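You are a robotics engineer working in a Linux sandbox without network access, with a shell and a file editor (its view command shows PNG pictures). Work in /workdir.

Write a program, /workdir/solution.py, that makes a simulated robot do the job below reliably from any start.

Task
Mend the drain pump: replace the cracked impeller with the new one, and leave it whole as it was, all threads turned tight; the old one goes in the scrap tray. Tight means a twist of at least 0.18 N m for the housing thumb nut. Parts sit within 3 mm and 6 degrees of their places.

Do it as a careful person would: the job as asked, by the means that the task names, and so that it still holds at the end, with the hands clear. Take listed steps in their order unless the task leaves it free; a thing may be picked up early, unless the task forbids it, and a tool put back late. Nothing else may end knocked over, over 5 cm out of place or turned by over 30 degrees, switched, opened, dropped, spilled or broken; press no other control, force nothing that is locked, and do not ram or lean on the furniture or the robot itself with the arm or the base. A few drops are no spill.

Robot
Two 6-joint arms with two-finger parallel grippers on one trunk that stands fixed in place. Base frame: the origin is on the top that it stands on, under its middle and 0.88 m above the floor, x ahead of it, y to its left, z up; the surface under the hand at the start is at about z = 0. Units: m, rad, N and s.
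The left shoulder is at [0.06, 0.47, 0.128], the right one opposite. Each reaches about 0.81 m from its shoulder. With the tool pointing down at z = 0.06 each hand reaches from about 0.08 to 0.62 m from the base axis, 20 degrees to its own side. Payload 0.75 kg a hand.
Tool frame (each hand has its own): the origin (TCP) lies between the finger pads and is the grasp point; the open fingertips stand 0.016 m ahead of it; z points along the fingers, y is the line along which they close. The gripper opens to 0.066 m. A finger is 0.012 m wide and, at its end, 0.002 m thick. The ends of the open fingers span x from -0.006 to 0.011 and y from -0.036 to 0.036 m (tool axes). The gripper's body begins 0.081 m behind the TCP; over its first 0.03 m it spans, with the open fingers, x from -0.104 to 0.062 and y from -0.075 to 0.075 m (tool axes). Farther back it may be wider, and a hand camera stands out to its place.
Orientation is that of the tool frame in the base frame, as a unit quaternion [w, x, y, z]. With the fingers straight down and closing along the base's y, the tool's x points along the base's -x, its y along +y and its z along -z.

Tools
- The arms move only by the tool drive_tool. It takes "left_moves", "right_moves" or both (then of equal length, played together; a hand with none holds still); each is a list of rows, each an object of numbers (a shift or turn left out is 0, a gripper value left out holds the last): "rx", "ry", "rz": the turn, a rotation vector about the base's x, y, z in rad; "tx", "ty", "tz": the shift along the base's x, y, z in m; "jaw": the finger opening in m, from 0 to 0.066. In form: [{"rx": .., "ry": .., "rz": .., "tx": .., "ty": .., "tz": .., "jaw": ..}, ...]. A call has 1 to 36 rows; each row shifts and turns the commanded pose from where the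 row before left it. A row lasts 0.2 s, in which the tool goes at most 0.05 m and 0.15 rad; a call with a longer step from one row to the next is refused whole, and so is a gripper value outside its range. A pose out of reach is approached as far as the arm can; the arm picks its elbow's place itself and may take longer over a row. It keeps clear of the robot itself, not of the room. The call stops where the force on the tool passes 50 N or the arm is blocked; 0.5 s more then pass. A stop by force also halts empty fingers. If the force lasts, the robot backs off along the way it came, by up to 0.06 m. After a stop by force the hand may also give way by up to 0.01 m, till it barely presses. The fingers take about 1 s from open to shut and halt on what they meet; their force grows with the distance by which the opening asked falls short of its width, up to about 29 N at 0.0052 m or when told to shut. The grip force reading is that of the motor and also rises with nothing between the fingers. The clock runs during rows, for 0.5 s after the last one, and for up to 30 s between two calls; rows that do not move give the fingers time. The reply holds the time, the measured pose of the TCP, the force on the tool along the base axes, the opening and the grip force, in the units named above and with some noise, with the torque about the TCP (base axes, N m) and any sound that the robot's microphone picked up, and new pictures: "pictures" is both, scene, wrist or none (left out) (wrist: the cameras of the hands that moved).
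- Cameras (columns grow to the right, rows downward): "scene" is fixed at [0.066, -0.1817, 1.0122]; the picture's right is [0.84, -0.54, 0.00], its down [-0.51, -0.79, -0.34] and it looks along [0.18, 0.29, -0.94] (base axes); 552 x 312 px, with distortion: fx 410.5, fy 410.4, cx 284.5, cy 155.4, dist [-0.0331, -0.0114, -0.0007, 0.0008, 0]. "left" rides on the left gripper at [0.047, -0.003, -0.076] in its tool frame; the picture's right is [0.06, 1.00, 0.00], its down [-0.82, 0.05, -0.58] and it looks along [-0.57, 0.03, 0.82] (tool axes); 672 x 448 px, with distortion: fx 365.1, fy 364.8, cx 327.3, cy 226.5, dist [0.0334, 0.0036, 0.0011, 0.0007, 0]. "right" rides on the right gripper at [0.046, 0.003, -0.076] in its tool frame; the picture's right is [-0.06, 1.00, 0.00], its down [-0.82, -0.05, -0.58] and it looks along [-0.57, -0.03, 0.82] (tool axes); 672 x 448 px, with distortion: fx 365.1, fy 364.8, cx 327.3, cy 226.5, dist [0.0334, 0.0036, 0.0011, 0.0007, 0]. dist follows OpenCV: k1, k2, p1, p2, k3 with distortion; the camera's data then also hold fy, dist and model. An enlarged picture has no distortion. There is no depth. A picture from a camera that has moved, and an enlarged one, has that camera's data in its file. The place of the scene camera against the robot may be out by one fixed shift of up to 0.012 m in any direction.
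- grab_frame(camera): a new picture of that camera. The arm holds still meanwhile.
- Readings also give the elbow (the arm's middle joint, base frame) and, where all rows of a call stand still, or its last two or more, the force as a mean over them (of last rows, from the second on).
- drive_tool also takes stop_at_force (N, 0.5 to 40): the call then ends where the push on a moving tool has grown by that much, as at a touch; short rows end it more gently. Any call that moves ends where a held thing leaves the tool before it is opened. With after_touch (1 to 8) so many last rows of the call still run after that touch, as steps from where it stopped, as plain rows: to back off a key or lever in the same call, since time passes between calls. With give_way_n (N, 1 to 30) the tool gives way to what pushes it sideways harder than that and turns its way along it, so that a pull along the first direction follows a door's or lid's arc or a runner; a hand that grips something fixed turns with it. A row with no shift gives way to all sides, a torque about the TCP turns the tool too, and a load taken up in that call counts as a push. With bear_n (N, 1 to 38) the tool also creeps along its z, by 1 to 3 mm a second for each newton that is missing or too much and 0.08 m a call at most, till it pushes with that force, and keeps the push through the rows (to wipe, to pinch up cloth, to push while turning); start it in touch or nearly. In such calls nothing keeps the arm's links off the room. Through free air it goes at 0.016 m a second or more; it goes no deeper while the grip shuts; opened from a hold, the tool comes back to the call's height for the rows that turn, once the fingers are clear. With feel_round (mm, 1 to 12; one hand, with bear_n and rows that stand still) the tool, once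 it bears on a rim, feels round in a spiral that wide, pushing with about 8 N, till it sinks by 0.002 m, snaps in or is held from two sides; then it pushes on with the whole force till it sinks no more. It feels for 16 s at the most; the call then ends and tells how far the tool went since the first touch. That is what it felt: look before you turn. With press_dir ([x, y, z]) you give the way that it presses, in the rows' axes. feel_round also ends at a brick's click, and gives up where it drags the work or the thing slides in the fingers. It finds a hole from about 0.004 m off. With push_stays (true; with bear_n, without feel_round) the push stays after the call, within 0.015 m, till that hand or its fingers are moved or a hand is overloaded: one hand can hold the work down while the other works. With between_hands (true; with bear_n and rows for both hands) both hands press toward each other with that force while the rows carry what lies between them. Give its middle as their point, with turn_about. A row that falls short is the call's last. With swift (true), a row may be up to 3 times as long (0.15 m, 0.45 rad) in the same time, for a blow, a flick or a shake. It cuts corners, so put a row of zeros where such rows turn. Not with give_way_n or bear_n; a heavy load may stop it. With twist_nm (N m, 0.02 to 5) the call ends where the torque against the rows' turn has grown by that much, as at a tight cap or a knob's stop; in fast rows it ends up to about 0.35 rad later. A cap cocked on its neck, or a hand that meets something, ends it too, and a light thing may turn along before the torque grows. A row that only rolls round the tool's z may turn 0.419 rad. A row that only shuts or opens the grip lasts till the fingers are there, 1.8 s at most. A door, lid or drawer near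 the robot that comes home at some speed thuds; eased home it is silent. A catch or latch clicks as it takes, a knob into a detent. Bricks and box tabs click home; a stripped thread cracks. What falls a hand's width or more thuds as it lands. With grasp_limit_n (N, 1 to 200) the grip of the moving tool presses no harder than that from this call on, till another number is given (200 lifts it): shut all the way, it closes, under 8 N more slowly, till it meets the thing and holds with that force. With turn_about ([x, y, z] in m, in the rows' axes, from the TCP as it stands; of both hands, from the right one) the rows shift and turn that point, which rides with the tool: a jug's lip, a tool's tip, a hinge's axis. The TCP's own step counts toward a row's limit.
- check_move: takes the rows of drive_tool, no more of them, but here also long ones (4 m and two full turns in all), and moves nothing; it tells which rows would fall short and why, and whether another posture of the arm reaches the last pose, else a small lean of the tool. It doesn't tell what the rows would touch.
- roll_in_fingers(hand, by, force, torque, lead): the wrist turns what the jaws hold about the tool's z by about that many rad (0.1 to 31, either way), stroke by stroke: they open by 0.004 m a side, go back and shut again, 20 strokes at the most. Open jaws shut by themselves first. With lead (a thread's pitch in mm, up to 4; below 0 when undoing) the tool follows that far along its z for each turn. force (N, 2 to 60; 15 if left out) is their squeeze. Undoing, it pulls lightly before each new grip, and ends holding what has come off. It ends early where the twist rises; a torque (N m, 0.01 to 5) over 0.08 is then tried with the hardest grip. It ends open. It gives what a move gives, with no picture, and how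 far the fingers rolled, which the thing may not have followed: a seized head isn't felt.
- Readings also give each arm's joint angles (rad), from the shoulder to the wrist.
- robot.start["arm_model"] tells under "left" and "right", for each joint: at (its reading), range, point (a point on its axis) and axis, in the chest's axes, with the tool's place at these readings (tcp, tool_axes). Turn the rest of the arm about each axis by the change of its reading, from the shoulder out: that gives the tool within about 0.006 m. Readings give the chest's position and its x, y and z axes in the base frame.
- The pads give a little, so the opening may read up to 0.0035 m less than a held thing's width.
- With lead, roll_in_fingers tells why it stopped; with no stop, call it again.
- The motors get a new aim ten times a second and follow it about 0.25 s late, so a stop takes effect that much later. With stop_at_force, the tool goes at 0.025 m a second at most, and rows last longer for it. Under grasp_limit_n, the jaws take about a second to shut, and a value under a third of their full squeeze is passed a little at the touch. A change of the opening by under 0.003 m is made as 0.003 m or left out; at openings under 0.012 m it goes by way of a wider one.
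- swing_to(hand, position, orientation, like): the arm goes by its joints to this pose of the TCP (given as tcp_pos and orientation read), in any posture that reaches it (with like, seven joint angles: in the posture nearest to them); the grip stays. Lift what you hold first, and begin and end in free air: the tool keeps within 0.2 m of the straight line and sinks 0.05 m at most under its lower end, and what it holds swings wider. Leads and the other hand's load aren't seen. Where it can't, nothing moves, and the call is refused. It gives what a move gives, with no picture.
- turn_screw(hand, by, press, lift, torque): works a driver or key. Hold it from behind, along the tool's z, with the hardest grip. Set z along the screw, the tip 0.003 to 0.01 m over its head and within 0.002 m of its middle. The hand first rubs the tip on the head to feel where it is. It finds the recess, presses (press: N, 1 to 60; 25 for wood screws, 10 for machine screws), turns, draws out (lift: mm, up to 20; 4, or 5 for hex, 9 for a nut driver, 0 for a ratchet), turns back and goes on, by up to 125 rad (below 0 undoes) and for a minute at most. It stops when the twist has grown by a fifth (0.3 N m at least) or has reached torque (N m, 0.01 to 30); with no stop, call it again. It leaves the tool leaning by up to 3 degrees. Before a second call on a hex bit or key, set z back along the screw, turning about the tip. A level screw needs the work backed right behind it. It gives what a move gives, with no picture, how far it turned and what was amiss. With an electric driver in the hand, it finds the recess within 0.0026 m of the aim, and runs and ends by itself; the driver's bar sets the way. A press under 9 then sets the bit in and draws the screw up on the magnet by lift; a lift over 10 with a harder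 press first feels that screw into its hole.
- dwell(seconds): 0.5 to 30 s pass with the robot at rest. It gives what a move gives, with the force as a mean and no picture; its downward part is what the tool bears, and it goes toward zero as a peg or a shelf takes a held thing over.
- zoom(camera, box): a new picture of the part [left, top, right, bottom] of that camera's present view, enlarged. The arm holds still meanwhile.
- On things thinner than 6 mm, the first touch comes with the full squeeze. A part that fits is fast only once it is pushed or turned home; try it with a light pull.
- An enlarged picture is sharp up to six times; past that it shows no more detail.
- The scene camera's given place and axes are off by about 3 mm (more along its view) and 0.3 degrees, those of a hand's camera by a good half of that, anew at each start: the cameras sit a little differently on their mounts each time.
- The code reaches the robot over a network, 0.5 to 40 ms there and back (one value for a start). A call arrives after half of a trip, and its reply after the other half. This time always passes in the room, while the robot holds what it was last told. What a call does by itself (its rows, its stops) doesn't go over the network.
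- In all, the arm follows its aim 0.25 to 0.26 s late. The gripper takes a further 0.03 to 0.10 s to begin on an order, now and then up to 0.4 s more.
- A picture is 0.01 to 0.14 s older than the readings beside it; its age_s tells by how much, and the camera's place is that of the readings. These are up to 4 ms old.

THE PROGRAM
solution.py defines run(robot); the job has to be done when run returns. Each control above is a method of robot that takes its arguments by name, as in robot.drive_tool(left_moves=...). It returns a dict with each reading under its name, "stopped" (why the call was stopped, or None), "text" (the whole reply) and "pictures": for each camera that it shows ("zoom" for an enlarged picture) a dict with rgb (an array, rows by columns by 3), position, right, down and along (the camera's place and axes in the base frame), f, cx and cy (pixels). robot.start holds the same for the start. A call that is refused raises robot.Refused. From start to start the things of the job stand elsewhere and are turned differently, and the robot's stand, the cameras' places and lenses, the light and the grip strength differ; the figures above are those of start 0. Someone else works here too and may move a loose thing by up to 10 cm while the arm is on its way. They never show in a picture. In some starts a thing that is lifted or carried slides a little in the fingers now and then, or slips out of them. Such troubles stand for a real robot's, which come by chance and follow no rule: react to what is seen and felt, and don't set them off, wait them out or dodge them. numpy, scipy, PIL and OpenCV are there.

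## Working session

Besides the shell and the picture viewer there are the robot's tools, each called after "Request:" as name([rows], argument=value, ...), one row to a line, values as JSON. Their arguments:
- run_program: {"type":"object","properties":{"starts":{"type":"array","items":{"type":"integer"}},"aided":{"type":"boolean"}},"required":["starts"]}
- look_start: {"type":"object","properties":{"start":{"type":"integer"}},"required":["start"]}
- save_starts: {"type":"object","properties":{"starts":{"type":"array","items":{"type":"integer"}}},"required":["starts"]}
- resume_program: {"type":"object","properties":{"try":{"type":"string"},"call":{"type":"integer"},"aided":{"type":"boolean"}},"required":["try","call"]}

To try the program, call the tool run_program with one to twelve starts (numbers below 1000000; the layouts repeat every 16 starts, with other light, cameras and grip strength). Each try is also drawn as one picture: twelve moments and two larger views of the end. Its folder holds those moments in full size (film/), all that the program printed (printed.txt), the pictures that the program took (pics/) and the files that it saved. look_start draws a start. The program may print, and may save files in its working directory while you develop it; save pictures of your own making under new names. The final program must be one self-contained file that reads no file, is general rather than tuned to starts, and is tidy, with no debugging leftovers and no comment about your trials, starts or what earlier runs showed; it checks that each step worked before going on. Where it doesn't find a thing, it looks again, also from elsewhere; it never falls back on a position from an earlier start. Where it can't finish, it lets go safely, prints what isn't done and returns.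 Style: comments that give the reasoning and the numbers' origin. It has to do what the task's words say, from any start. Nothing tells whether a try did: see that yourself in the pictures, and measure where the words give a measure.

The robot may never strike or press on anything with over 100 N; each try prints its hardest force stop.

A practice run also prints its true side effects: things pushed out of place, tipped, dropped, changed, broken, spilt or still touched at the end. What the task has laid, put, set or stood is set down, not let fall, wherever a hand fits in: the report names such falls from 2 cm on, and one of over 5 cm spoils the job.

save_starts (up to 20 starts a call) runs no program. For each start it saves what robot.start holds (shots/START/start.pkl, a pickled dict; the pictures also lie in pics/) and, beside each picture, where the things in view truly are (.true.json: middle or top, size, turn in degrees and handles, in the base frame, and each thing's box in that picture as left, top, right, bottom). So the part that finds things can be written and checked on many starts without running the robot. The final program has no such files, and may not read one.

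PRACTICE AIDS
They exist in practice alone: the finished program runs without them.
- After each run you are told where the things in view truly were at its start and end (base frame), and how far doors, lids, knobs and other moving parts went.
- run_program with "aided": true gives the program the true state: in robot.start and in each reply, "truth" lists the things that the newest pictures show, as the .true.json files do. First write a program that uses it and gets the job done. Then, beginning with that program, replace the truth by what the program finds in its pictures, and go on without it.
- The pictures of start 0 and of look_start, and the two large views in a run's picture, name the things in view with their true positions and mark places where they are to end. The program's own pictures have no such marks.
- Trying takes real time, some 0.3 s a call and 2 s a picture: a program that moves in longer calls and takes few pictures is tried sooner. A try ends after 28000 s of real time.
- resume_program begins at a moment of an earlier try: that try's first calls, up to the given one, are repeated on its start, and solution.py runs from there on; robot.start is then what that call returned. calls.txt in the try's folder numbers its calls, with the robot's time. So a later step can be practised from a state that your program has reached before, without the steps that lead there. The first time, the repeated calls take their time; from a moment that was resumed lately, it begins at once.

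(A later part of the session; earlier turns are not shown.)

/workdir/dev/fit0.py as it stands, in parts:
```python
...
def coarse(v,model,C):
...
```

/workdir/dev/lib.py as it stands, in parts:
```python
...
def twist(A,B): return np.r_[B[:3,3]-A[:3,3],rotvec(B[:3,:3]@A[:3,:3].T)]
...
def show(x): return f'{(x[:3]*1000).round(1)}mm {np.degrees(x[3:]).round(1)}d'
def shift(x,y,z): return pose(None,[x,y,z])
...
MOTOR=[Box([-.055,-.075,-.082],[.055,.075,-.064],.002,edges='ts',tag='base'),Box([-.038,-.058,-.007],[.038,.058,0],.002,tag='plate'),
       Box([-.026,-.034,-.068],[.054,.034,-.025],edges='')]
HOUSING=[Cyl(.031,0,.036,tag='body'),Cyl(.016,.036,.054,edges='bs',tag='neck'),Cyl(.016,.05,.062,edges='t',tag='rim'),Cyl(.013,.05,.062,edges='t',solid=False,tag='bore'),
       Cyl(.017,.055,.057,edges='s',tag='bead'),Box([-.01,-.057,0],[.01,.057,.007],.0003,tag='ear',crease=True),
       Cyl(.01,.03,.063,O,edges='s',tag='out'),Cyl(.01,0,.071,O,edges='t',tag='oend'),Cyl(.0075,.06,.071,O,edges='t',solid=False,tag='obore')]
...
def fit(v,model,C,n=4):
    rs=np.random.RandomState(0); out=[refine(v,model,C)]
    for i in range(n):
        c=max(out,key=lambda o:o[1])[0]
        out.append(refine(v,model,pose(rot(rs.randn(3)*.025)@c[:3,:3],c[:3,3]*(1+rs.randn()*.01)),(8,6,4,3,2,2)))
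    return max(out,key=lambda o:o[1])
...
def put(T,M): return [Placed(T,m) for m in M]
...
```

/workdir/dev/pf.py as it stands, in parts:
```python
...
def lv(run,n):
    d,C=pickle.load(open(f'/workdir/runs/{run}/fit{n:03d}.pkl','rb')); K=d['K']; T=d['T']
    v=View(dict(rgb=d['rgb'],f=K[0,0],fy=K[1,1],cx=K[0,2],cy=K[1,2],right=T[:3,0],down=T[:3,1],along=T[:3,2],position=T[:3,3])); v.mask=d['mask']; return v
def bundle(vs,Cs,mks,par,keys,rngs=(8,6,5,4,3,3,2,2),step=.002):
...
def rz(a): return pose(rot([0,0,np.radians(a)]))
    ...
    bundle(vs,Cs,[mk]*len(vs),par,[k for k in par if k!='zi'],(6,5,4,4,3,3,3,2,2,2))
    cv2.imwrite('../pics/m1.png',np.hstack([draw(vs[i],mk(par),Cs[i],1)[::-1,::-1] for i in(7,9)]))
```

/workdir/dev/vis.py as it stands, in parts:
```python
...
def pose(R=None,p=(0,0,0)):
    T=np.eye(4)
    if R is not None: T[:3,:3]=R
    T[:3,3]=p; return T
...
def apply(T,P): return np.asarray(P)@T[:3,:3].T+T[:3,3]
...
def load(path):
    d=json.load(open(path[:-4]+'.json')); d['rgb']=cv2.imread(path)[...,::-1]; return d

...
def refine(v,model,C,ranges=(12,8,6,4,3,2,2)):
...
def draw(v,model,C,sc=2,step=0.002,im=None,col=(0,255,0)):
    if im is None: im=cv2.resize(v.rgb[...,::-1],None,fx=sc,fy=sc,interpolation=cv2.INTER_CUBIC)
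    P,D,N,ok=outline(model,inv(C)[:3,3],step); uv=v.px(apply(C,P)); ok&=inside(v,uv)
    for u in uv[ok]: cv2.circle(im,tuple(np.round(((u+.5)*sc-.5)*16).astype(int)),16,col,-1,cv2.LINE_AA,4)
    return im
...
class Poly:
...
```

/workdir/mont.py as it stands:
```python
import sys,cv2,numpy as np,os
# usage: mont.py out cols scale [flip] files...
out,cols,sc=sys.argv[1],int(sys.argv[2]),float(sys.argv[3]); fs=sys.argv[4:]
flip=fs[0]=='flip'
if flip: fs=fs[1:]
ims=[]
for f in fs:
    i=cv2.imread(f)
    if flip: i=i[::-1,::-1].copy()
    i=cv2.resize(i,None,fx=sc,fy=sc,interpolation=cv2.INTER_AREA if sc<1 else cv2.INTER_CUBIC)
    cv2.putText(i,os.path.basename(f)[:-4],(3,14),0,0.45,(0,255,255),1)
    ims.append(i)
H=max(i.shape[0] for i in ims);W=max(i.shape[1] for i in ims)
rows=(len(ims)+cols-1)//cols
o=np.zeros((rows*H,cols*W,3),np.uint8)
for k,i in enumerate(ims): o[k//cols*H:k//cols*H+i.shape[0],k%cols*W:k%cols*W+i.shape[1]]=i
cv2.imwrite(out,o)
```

Request:
resume_program(try="017_start0", call=457, aided=true)

```text
start 0: the program ran to its end; ended at 748 s after 98 calls; force stops 0; side effects: drainer housing is still touched; picture: runs/019_start0/film.png
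truly, at the start (base frame, m): pump housing middle [0.23, 0.055, 0.125], turned -90.0 degrees; new impeller middle [0.436, 0.214, 0.02], turned -155.0 degrees; housing thumb nut middle [0.25, 0.102, 0.108], turned -90.0 degrees; housing thumb nut middle [0.25, 0.008, 0.108], turned -90.0 degrees; cracked impeller middle [0.25, 0.055, 0.113], turned -90.0 degrees; drainer scrap top [0.265, -0.105, 0.016], turned -90.0 degrees; scrap tray middle [0.265, -0.105, 0.024], turned -90.0 degrees; drain pump motor middle [0.25, 0.055, 0.064], turned -90.0 degrees; sponge middle [0.459, -0.065, 0.556]; drain pump work board middle [0.335, 0.016, 0.006], turned -90.0 degrees; order card middle [0.46, 0.036, 0.541], turned -180.0 degrees; drain pump leaflet middle [0.605, 0.186, 0.133], turned -90.0 degrees; counter zero key middle [0.507, -0.192, 0.033], slid to -0.0 (shut 0.0, open 0.003); token counter switch middle [0.5, -0.227, 0.029], turned to -0.0 degrees (shut 0.0, open 40.0); token counter weighing pan middle [0.585, -0.174, 0.085], slid to 0.0 (shut -0.002, open 0.024); ink pad middle [0.605, -0.083, 0.548], turned -88.0 degrees
truly, at the end (base frame, m): pump housing middle [0.231, 0.052, 0.162], turned -85.0 degrees; new impeller middle [0.436, 0.215, 0.02], turned -155.0 degrees; housing thumb nut middle [0.389, 0.124, 0.019], turned -16.0 degrees; housing thumb nut middle [0.379, -0.091, 0.019], turned 118.0 degrees; cracked impeller middle [0.25, 0.055, 0.113], turned -90.0 degrees; drainer scrap top [0.265, -0.105, 0.016], turned -90.0 degrees; drain pump motor middle [0.25, 0.055, 0.064], turned -90.0 degrees; scrap tray middle [0.265, -0.105, 0.024], turned -90.0 degrees; drain pump work board middle [0.335, 0.015, 0.006], turned -90.0 degrees; token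 counter switch middle [0.5, -0.227, 0.029], turned to -0.0 degrees (shut 0.0, open 40.0); counter zero key middle [0.507, -0.192, 0.033], slid to -0.0 (shut 0.0, open 0.003); drain pump leaflet middle [0.605, 0.186, 0.133], turned -90.0 degrees; order card middle [0.46, 0.036, 0.541], turned -180.0 degrees; token counter weighing pan middle [0.585, -0.174, 0.085], slid to 0.0 (shut -0.002, open 0.024); sponge middle [0.459, -0.065, 0.556]
truly, parts that move: counter zero key slides from 0 (shut) to 3 (open) mm: -0 at the start, -0 to -0 on the way, -0 at the end; token counter switch turns from 0 (shut) to 40 (open) degrees: -0 at the start, -0 to -0 on the way, -0 at the end; token counter weighing pan slides from -2 (shut) to 24 (open) mm: 0 at the start, 0 to 0 on the way, 0 at the end; print key slides from 0 (shut) to 3 (open) mm: -0 at the start, -0 to -0 on the way, -0 at the end; ticket printer lid turns from 0 (shut) to 100 (open) degrees: -0 at the start, -0 to -0 on the way, -0 at the end; sealer time dial turns from 0 (shut) to 180 (open) degrees: 180 at the start, 180 to 180 on the way, 180 at the end
```

```bash
cd /workdir && grep -E "^##|locate" runs/019_start0/log.txt | sed 's/  */ /g' | grep -v "snap [0-9]* \[\]"| cut -c1-200 ; tail -1 runs/019_start0/calls.txt | cut -c1-200
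```

```text
## 0.022 [ 2.5 -8.4 3.9] []
## 0.018 [ 1.2 -3.6 12.9] []
## 0.014 [ 0. -1.9 16.1] []
## 0.01 [-0.6 0.5 19.7] []
## 0.006 [-0.8 0.7 24.7] []
## 0.002 [-6.1 9. 22.9] []
## -0.002 [-5.2 11.8 26.9] ['heard: snap']
## -0.006 [-3.2 8.8 32.4] []
## snap 1 [('impeller', [0.25, 0.055, 0.113], -90.0, 0), ('mp motor', [0.25, 0.055, 0.064], -90.0, 0)]
left locate 0.94 err [2.3 2.9 1.1]mm [ 2.4 -0.9 -3.6]d
## snap 4 [(' housing', [0.229, 0.278, 0.031], -89.0, 0)]
left locate 0.91 err [3.5 1. 1.1]mm [ 1.9 -2. -3.2]d
left locate 0.92 err [3.4 0.7 1.6]mm [ 1.7 -2.1 -3.4]d
left locate 0.92 err [2.9 0.7 0.5]mm [ 1.9 -1.9 -3.5]d
left locate 0.91 err [2.5 0.4 0.6]mm [ 1.7 -1.7 -3.7]d
left locate 0.91 err [2.6 0.4 0.7]mm [ 1.7 -1.8 -3.6]d
## [[-1. -0.001 0.0021 0.0029]
## snap 10 [(' housing', [0.233, 0.156, 0.166], -90.0, 1)]
## snap 11 [(' housing', [0.231, 0.055, 0.166], -89.0, 1)]
## state0 709.3
## snap 12 [(' housing', [0.23, 0.055, 0.145], -90.0, 1)]
## 0.008 [ 0.7 -1.5 0.9] [] [ 0.6 0.3 -7.1]mm [-0.1 -0.1 -0. ]d
## snap 14 [(' housing', [0.23, 0.055, 0.132], -90.0, 0)]
## -0.004 [ 1. -3.4 12.7] [] [ 0.3 0.2 -0. ]mm [ 0. -0. 0.]d
## snap 15 [(' housing', [0.23, 0.055, 0.125], -90.0, 0)]
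## snap 17 [(' housing', [0.231, 0.056, 0.144], -89.0, 1)]
## 0.008 [ 1. -0.9 16.3] [] [ -1.9 0.1 -16.7]mm [ 0.6 0.3 -0.1]d
## snap 19 [(' housing', [0.232, 0.055, 0.142], -90.0, 1)]
## -0.004 [ 4.2 -2.3 20. ] [] [-12. -0.2 -13. ]mm [ 2.4 1.8 -0.9]d
## snap 20 [(' housing', [0.24, 0.055, 0.145], -90.0, 15)]
## snap 22 [(' housing', [0.229, 0.057, 0.156], -91.0, 16)]
## 0.008 [-3.3 1.2 13.4] [] [ 9.7 -0.1 -15.7]mm [ 0.4 -0.6 0.9]d
## snap 24 [(' housing', [0.221, 0.055, 0.142], -88.0, 2)]
## -0.004 [-5.2 3.1 24.6] [] [ 12. -0. -13.4]mm [ 1.2 -0.6 1.3]d
## snap 25 [(' housing', [0.219, 0.055, 0.139], -88.0, 6)]
## snap 27 [(' housing', [0.227, 0.056, 0.143], -86.0, 7)]
## 0.008 [ 2.4 -3.9 7.9] [] [ 4.1 -0.2 -14.4]mm [0.6 0.1 0.1]d
## snap 29 [(' housing', [0.227, 0.055, 0.14], -87.0, 7)]
## -0.004 [-1.8 2.1 25.8] [] [ 4.3 -0.7 -13.3]mm [1.4 0.4 0.1]d
## snap 30 [(' housing', [0.227, 0.055, 0.139], -87.0, 7)]
## snap 32 [(' housing', [0.231, 0.055, 0.143], -86.0, 7)]
## 0.008 [-0.3 -1.5 13. ] [] [ 0.6 0.4 -13.9]mm [0.5 0.1 0.1]d
## snap 34 [(' housing', [0.23, 0.054, 0.14], -86.0, 6)]
## -0.004 [ 0.1 2.5 20.7] [] [ -1.9 -0.4 -11.4]mm [1.4 0.6 0.2]d
## snap 35 [(' housing', [0.232, 0.054, 0.14], -86.0, 3)]
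555 748.0 s drive_tool
```

```bash
cd /workdir && python mont.py pics/m1.png 2 .8 flip runs/019_start0/fit0{10,12,15,13}.jpg; cd dev; python - <<'E'
from lib import *
import glob
J,out=pickle.load(open(sorted(glob.glob('../runs/*/id.pkl'))[-1],'rb'))
c=np.cumsum([o[0] for o in out],0)
for a in(0,1):
    q=np.array([o[1][a][2] for o in out]); lag=c-q; lag0=np.array([np.linalg.solve(J[a],twist(o[1][a][1],o[1][a][0])) for o in out]); lag+=(lag0-lag).mean(0)
    tau=np.array([J[a].T@o[1][a][3] for o in out])
    for j in range(6):
        k,b=np.polyfit(lag[:,j],tau[:,j],1); print(a,j,'kp %.1f zero at %.1f mrad, noise %.1f mrad'%(-k,-b/k*1000,np.std(tau[:,j]-k*lag[:,j]-b)/abs(k)*1000))
E
```

```text
0 0 kp 30.0 zero at 0.9 mrad, noise 6.6 mrad
0 1 kp 61.6 zero at -5.8 mrad, noise 7.6 mrad
0 2 kp 160.0 zero at -5.5 mrad, noise 4.3 mrad
0 3 kp 9.7 zero at 3.8 mrad, noise 12.0 mrad
0 4 kp 60.9 zero at -8.7 mrad, noise 9.0 mrad
0 5 kp 10.1 zero at 4.0 mrad, noise 5.0 mrad
1 0 kp 18.2 zero at 0.2 mrad, noise 11.3 mrad
1 1 kp 65.9 zero at -4.6 mrad, noise 7.4 mrad
1 2 kp 165.6 zero at -7.4 mrad, noise 4.3 mrad
1 3 kp 3.2 zero at 13.7 mrad, noise 37.1 mrad
1 4 kp 73.2 zero at -9.4 mrad, noise 7.9 mrad
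1 5 kp 9.9 zero at 7.8 mrad, noise 4.1 mrad
```

View /workdir/pics/m1.png

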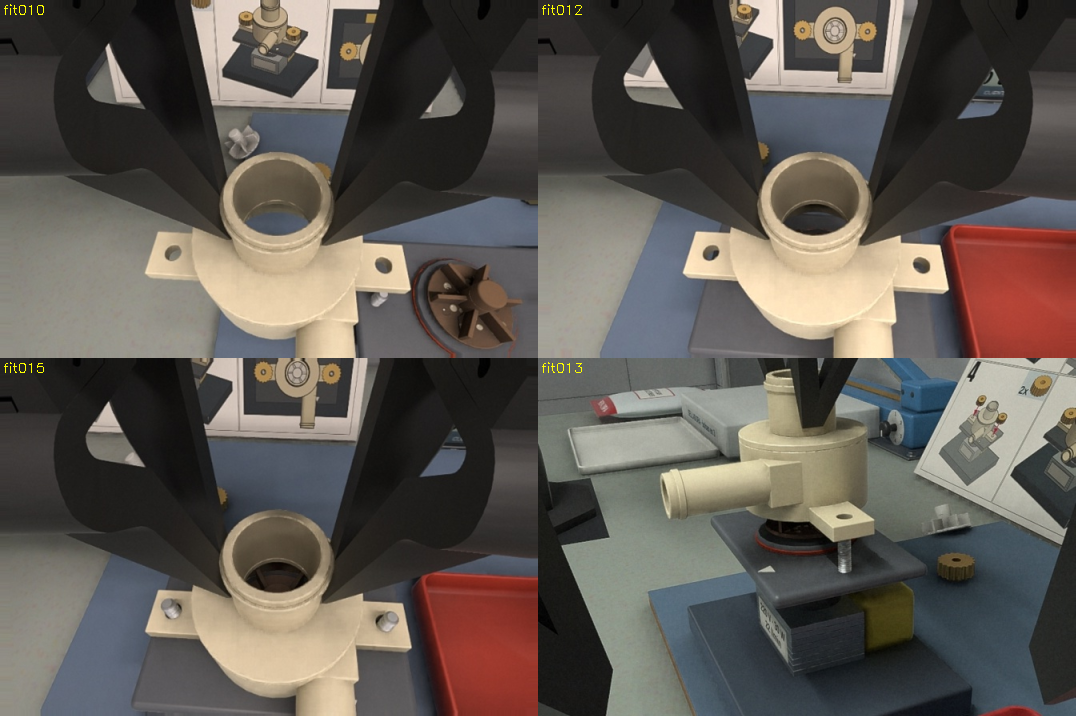

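```bash
cd /workdir/dev; cat > nutfit.py <<'E'
from pf import *
def nut(p):
    a=np.radians(np.arange(18)[:,None]*20)+np.array([-p['w0'],-p['w1'],p['w1'],p['w0']])/.0125; r=np.array([p['r0'],p['r1'],p['r1'],p['r0']])
    return [Poly(np.dstack([r*np.cos(a),r*np.sin(a),0*a+p['zt']])[...].reshape(-1,3)),Cyl(p['rs'],p['zk'],.0139,edges='sb'),Cyl(p['rh'],.01,p['zt'],edges='t',solid=False)]
par=dict(w0=.0012,w1=.0006,r0=.012,r1=.0132,zt=.014,rs=.013,zk=.004,rh=.0031)
vs=[];Cs=[];mks=[];ims=[]
for run,n,y in [('009_start0',k,.047) for k in(2,3,8)]+[('014_start0',k,-.047) for k in(12,13,18)]:
    v=lv(run,n); C=pickle.load(open(f'/workdir/runs/{run}/fit{n:03d}.pkl','rb'))[1]
    X,Y=np.meshgrid(*[np.arange(-.016,.016,.0001)]*2); uv=v.px(apply(C,np.dstack([X,Y+y,0*X+.021]))).astype(np.float32)
    ims.append(cv2.remap(v.rgb[...,::-1],uv[...,0],uv[...,1],cv2.INTER_CUBIC))
    o=[refine(v,nut(par),C@shift(0,y,.007)@rz(a),(3,2,2)) for a in range(0,20,2)]; a=2*np.argmax([x[1] for x in o]); print(a,[round(float(x[1]),2) for x in o])
    vs.append(v);Cs.append(C);mks.append(lambda p,y=y:MOTOR+HOUSING+put(shift(0,y,.007)@rz(10),nut(p)))
bundle(vs,Cs,mks,par,[k for k in par if k!='zt'],(4,3,3,2,2,2,2))
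for v,C,y in zip(vs,Cs,[.047]*3+[-.047]*3):
    c,sc=fit(v,nut(par),C@shift(0,y,.007)@rz(10)); print(round(sc,2),show(twist(shift(0,y,.021)@rz(10),inv(C)@c@shift(0,0,.014))))
cv2.imwrite('../pics/m1.png',np.hstack([ims[0],ims[2],ims[4],draw(vs[2],mks[2](par),Cs[2],2)[::-1,::-1][380:700,520:860]]))
E
python nutfit.py
```

```text
2 [0.9, 0.92, 0.54, 0.62, 0.61, 0.44, 0.88, 0.9, 0.89, 0.9]
2 [0.89, 0.9, 0.48, 0.58, 0.57, 0.6, 0.9, 0.9, 0.89, 0.89]
2 [0.9, 0.91, 0.56, 0.55, 0.54, 0.53, 0.91, 0.91, 0.91, 0.9]
12 [0.89, 0.89, 0.57, 0.54, 0.55, 0.58, 0.91, 0.9, 0.91, 0.91]
0 [0.85, 0.84, 0.49, 0.51, 0.5, 0.5, 0.85, 0.84, 0.85, 0.85]
0 [0.86, 0.86, 0.43, 0.5, 0.51, 0.53, 0.83, 0.85, 0.85, 0.84]
{'w0': 0.97, 'w1': 0.03, 'r0': 13.33, 'r1': 12.22, 'rs': 13.34, 'zk': 4.25, 'rh': 3.27}
0.77 [ 0.  -0.2 -0.5]mm [-0.1  0.1 -4.9]d
0.76 [-0. -0.  0.]mm [ 0.   0.1 -0. ]d
0.79 [-0.  -0.1 -0.1]mm [-0.1 -0.1 -0.1]d
0.81 [ 0.  -0.1  0.1]mm [-0.2  0.2 -5.3]d
0.78 [ 0.  -0.   0.1]mm [-0.5  0.4  0.2]d
0.8 [ 0.  -0.1  0.1]mm [-0.2  0.1 -5.3]d
```

View /workdir/pics/m1.png

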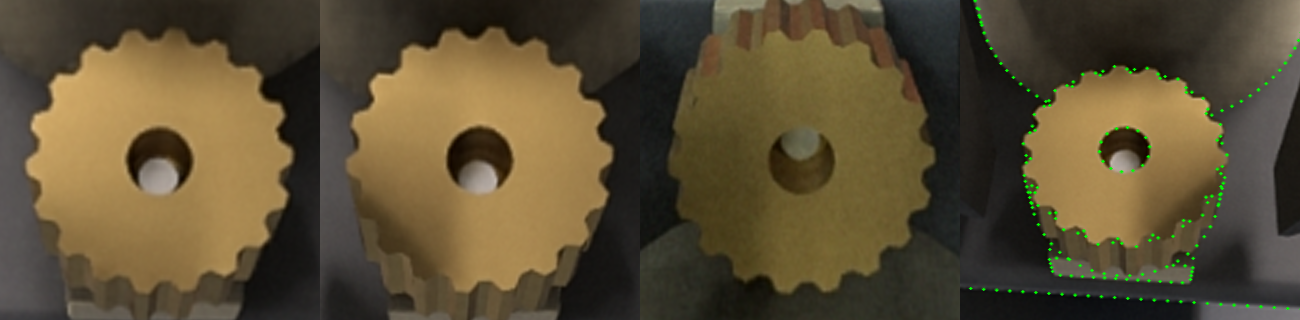

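```bash
cd /workdir/dev; sed -i 's/rz(10)/rz(0)/g' nutfit.py; python nutfit.py | tail -7; cat > trayfit.py <<'E'
from pf import *
def tray(p):
    def rect(x,y,z,c=.008):
        return [Seg([s*x,-y+c,z],[s*x,y-c,z]) for s in(-1,1)]+[Seg([-x+c,s*y,z],[x-c,s*y,z]) for s in(-1,1)]
    return [Box([-p['x'],-p['y'],p['z0']],[p['x'],p['y'],.025],.0015,edges='tb')]+rect(p['xi'],p['yi'],.025)
class Seg(Poly):
    def __init__(s,a,b):
        a,b=np.array(a),np.array(b); s.P=np.linspace(a,b,24); s.D=np.tile((b-a)/np.linalg.norm(b-a),(24,1)); s.tag=''
par=dict(x=.05,y=.06,z0=0.,xi=.047,yi=.057)
vs=[];Cs=[]
for run,n in [('015_start0',15),('015_start0',21),('015_start0',13),('016_start0',16)]:
    v=lv(run,n); C,sc=fit(v,tray(par),coarse(v,tray(par),inv(v.T)@shift(.265,-.105,.012))); print(sc,show(twist(shift(.265,-.105,.012),v.T@C))); vs.append(v);Cs.append(C)
cv2.imwrite('../pics/m1.png',np.hstack([draw(vs[0],tray(par),Cs[0],2)[::-1,::-1][150:550,480:880],draw(vs[2],tray(par),Cs[2],2)[::-1,::-1][150:550,480:880]]))
def hous(p):
    O=pose(rot([0,-np.pi/2,0]),[0,p['oy'],p['oz']])
    return [Cyl(p['rb'],0,p['hb']),Cyl(p['rn'],p['hb'],.054,edges='bs'),Cyl(p['rt'],.05,p['top'],edges='t'),Cyl(p['ri'],.05,p['top'],edges='t',solid=False),
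       Cyl(p['rbead'],.055,.057,edges='s'),Box([-p['ex'],-p['ey'],0],[p['ex'],p['ey'],p['ez']],.0003,crease=True),
       Cyl(p['ro'],.03,.063,O,edges='s'),Cyl(p['ro'],0,p['ox'],O,edges='t'),Cyl(p['roi'],.06,p['ox'],O,edges='t',solid=False),Box([-.026,-.029,.009],[-.01,-.01,.029],edges='')]+[Cyl(p['rh'],0,p['ez'],shift(0,y,0),edges='t',solid=False) for y in(-.047,.047)]
par=dict(oy=-.0185,oz=.019,rb=.031,hb=.036,rn=.016,rt=.016,ri=.013,top=.062,rbead=.017,ex=.01,ey=.057,ez=.007,ro=.01,ox=.071,roi=.0075,rh=.0037)
vs=[];Cs=[];mks=[]
ST=[Cyl(.0029,0,.0158,shift(0,y,0)) for y in(-.047,.047)]
for run,n,m in [('019_start0',k,0) for k in(2,5,6,7,8,9)]+[('015_start0',k,1) for k in(11,12,13,14)]:
    vs.append(lv(run,n)); Cs.append(pickle.load(open(f'/workdir/runs/{run}/fit{n:03d}.pkl','rb'))[1]); mks.append((lambda p:hous(p)+MOTOR+ST) if m else hous)
v=lv('019_start0',16); mk=mks[-1]; C,sc=fit(v,mk(par),coarse(v,mk(par),inv(v.T)@shift(.25,.055,.094))); print(sc); vs.append(v);Cs.append(C);mks.append(mk)
bundle(vs,Cs,mks,par,list(par),(3,3,2,2,2,2))
cv2.imwrite('../pics/m1.png',np.hstack([cv2.imread('../pics/m1.png'),draw(v,mk(par),Cs[-1],1)[::-1,::-1][40:440,100:600]]))
E
python trayfit.py
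```

```text
{'w0': 0.87, 'w1': 0.16, 'r0': 12.29, 'r1': 13.27, 'rs': 13.33, 'zk': 4.19, 'rh': 3.28}
0.76 [-0.  -0.1 -0.3]mm [ 0.1  0.4 -5.6]d
0.77 [-0. -0. -0.]mm [ 0.   0.2 -5.4]d
0.76 [-0.  -0.1 -0.1]mm [-0.1  0.  -5.3]d
0.75 [ 0.  -0.1  0.2]mm [-0.2  0.2 -0. ]d
0.77 [ 0.  -0.   0.1]mm [-0.5  0.2  0.1]d
0.78 [ 0.  -0.   0.1]mm [-0.4  0.1  0. ]d
0.6755725190839694 [ 0.9 -6.1 -3.9]mm [-0.3 -0.1 -0.1]d
0.5708812260536399 [-0.1 -1.9 -5. ]mm [-9.  -1.5  1. ]d
0.7 [1.8 3.1 1.8]mm [-0.6 -0.1 -0. ]d
0.8104575163398693 [  4.3  -5.7 -20.7]mm [ 1.8 -2.7 -0.2]d
0.7077625570776256
{'oy': -18.59, 'oz': 18.97, 'rb': 31.03, 'hb': 35.59, 'rn': 16.0, 'rt': 15.99, 'ri': 12.95, 'top': 61.81, 'rbead': 16.88, 'ex': 10.0, 'ey': 57.1, 'ez': 6.77, 'ro': 10.02, 'ox': 71.61, 'roi': 7.81, 'rh': 3.59}
```

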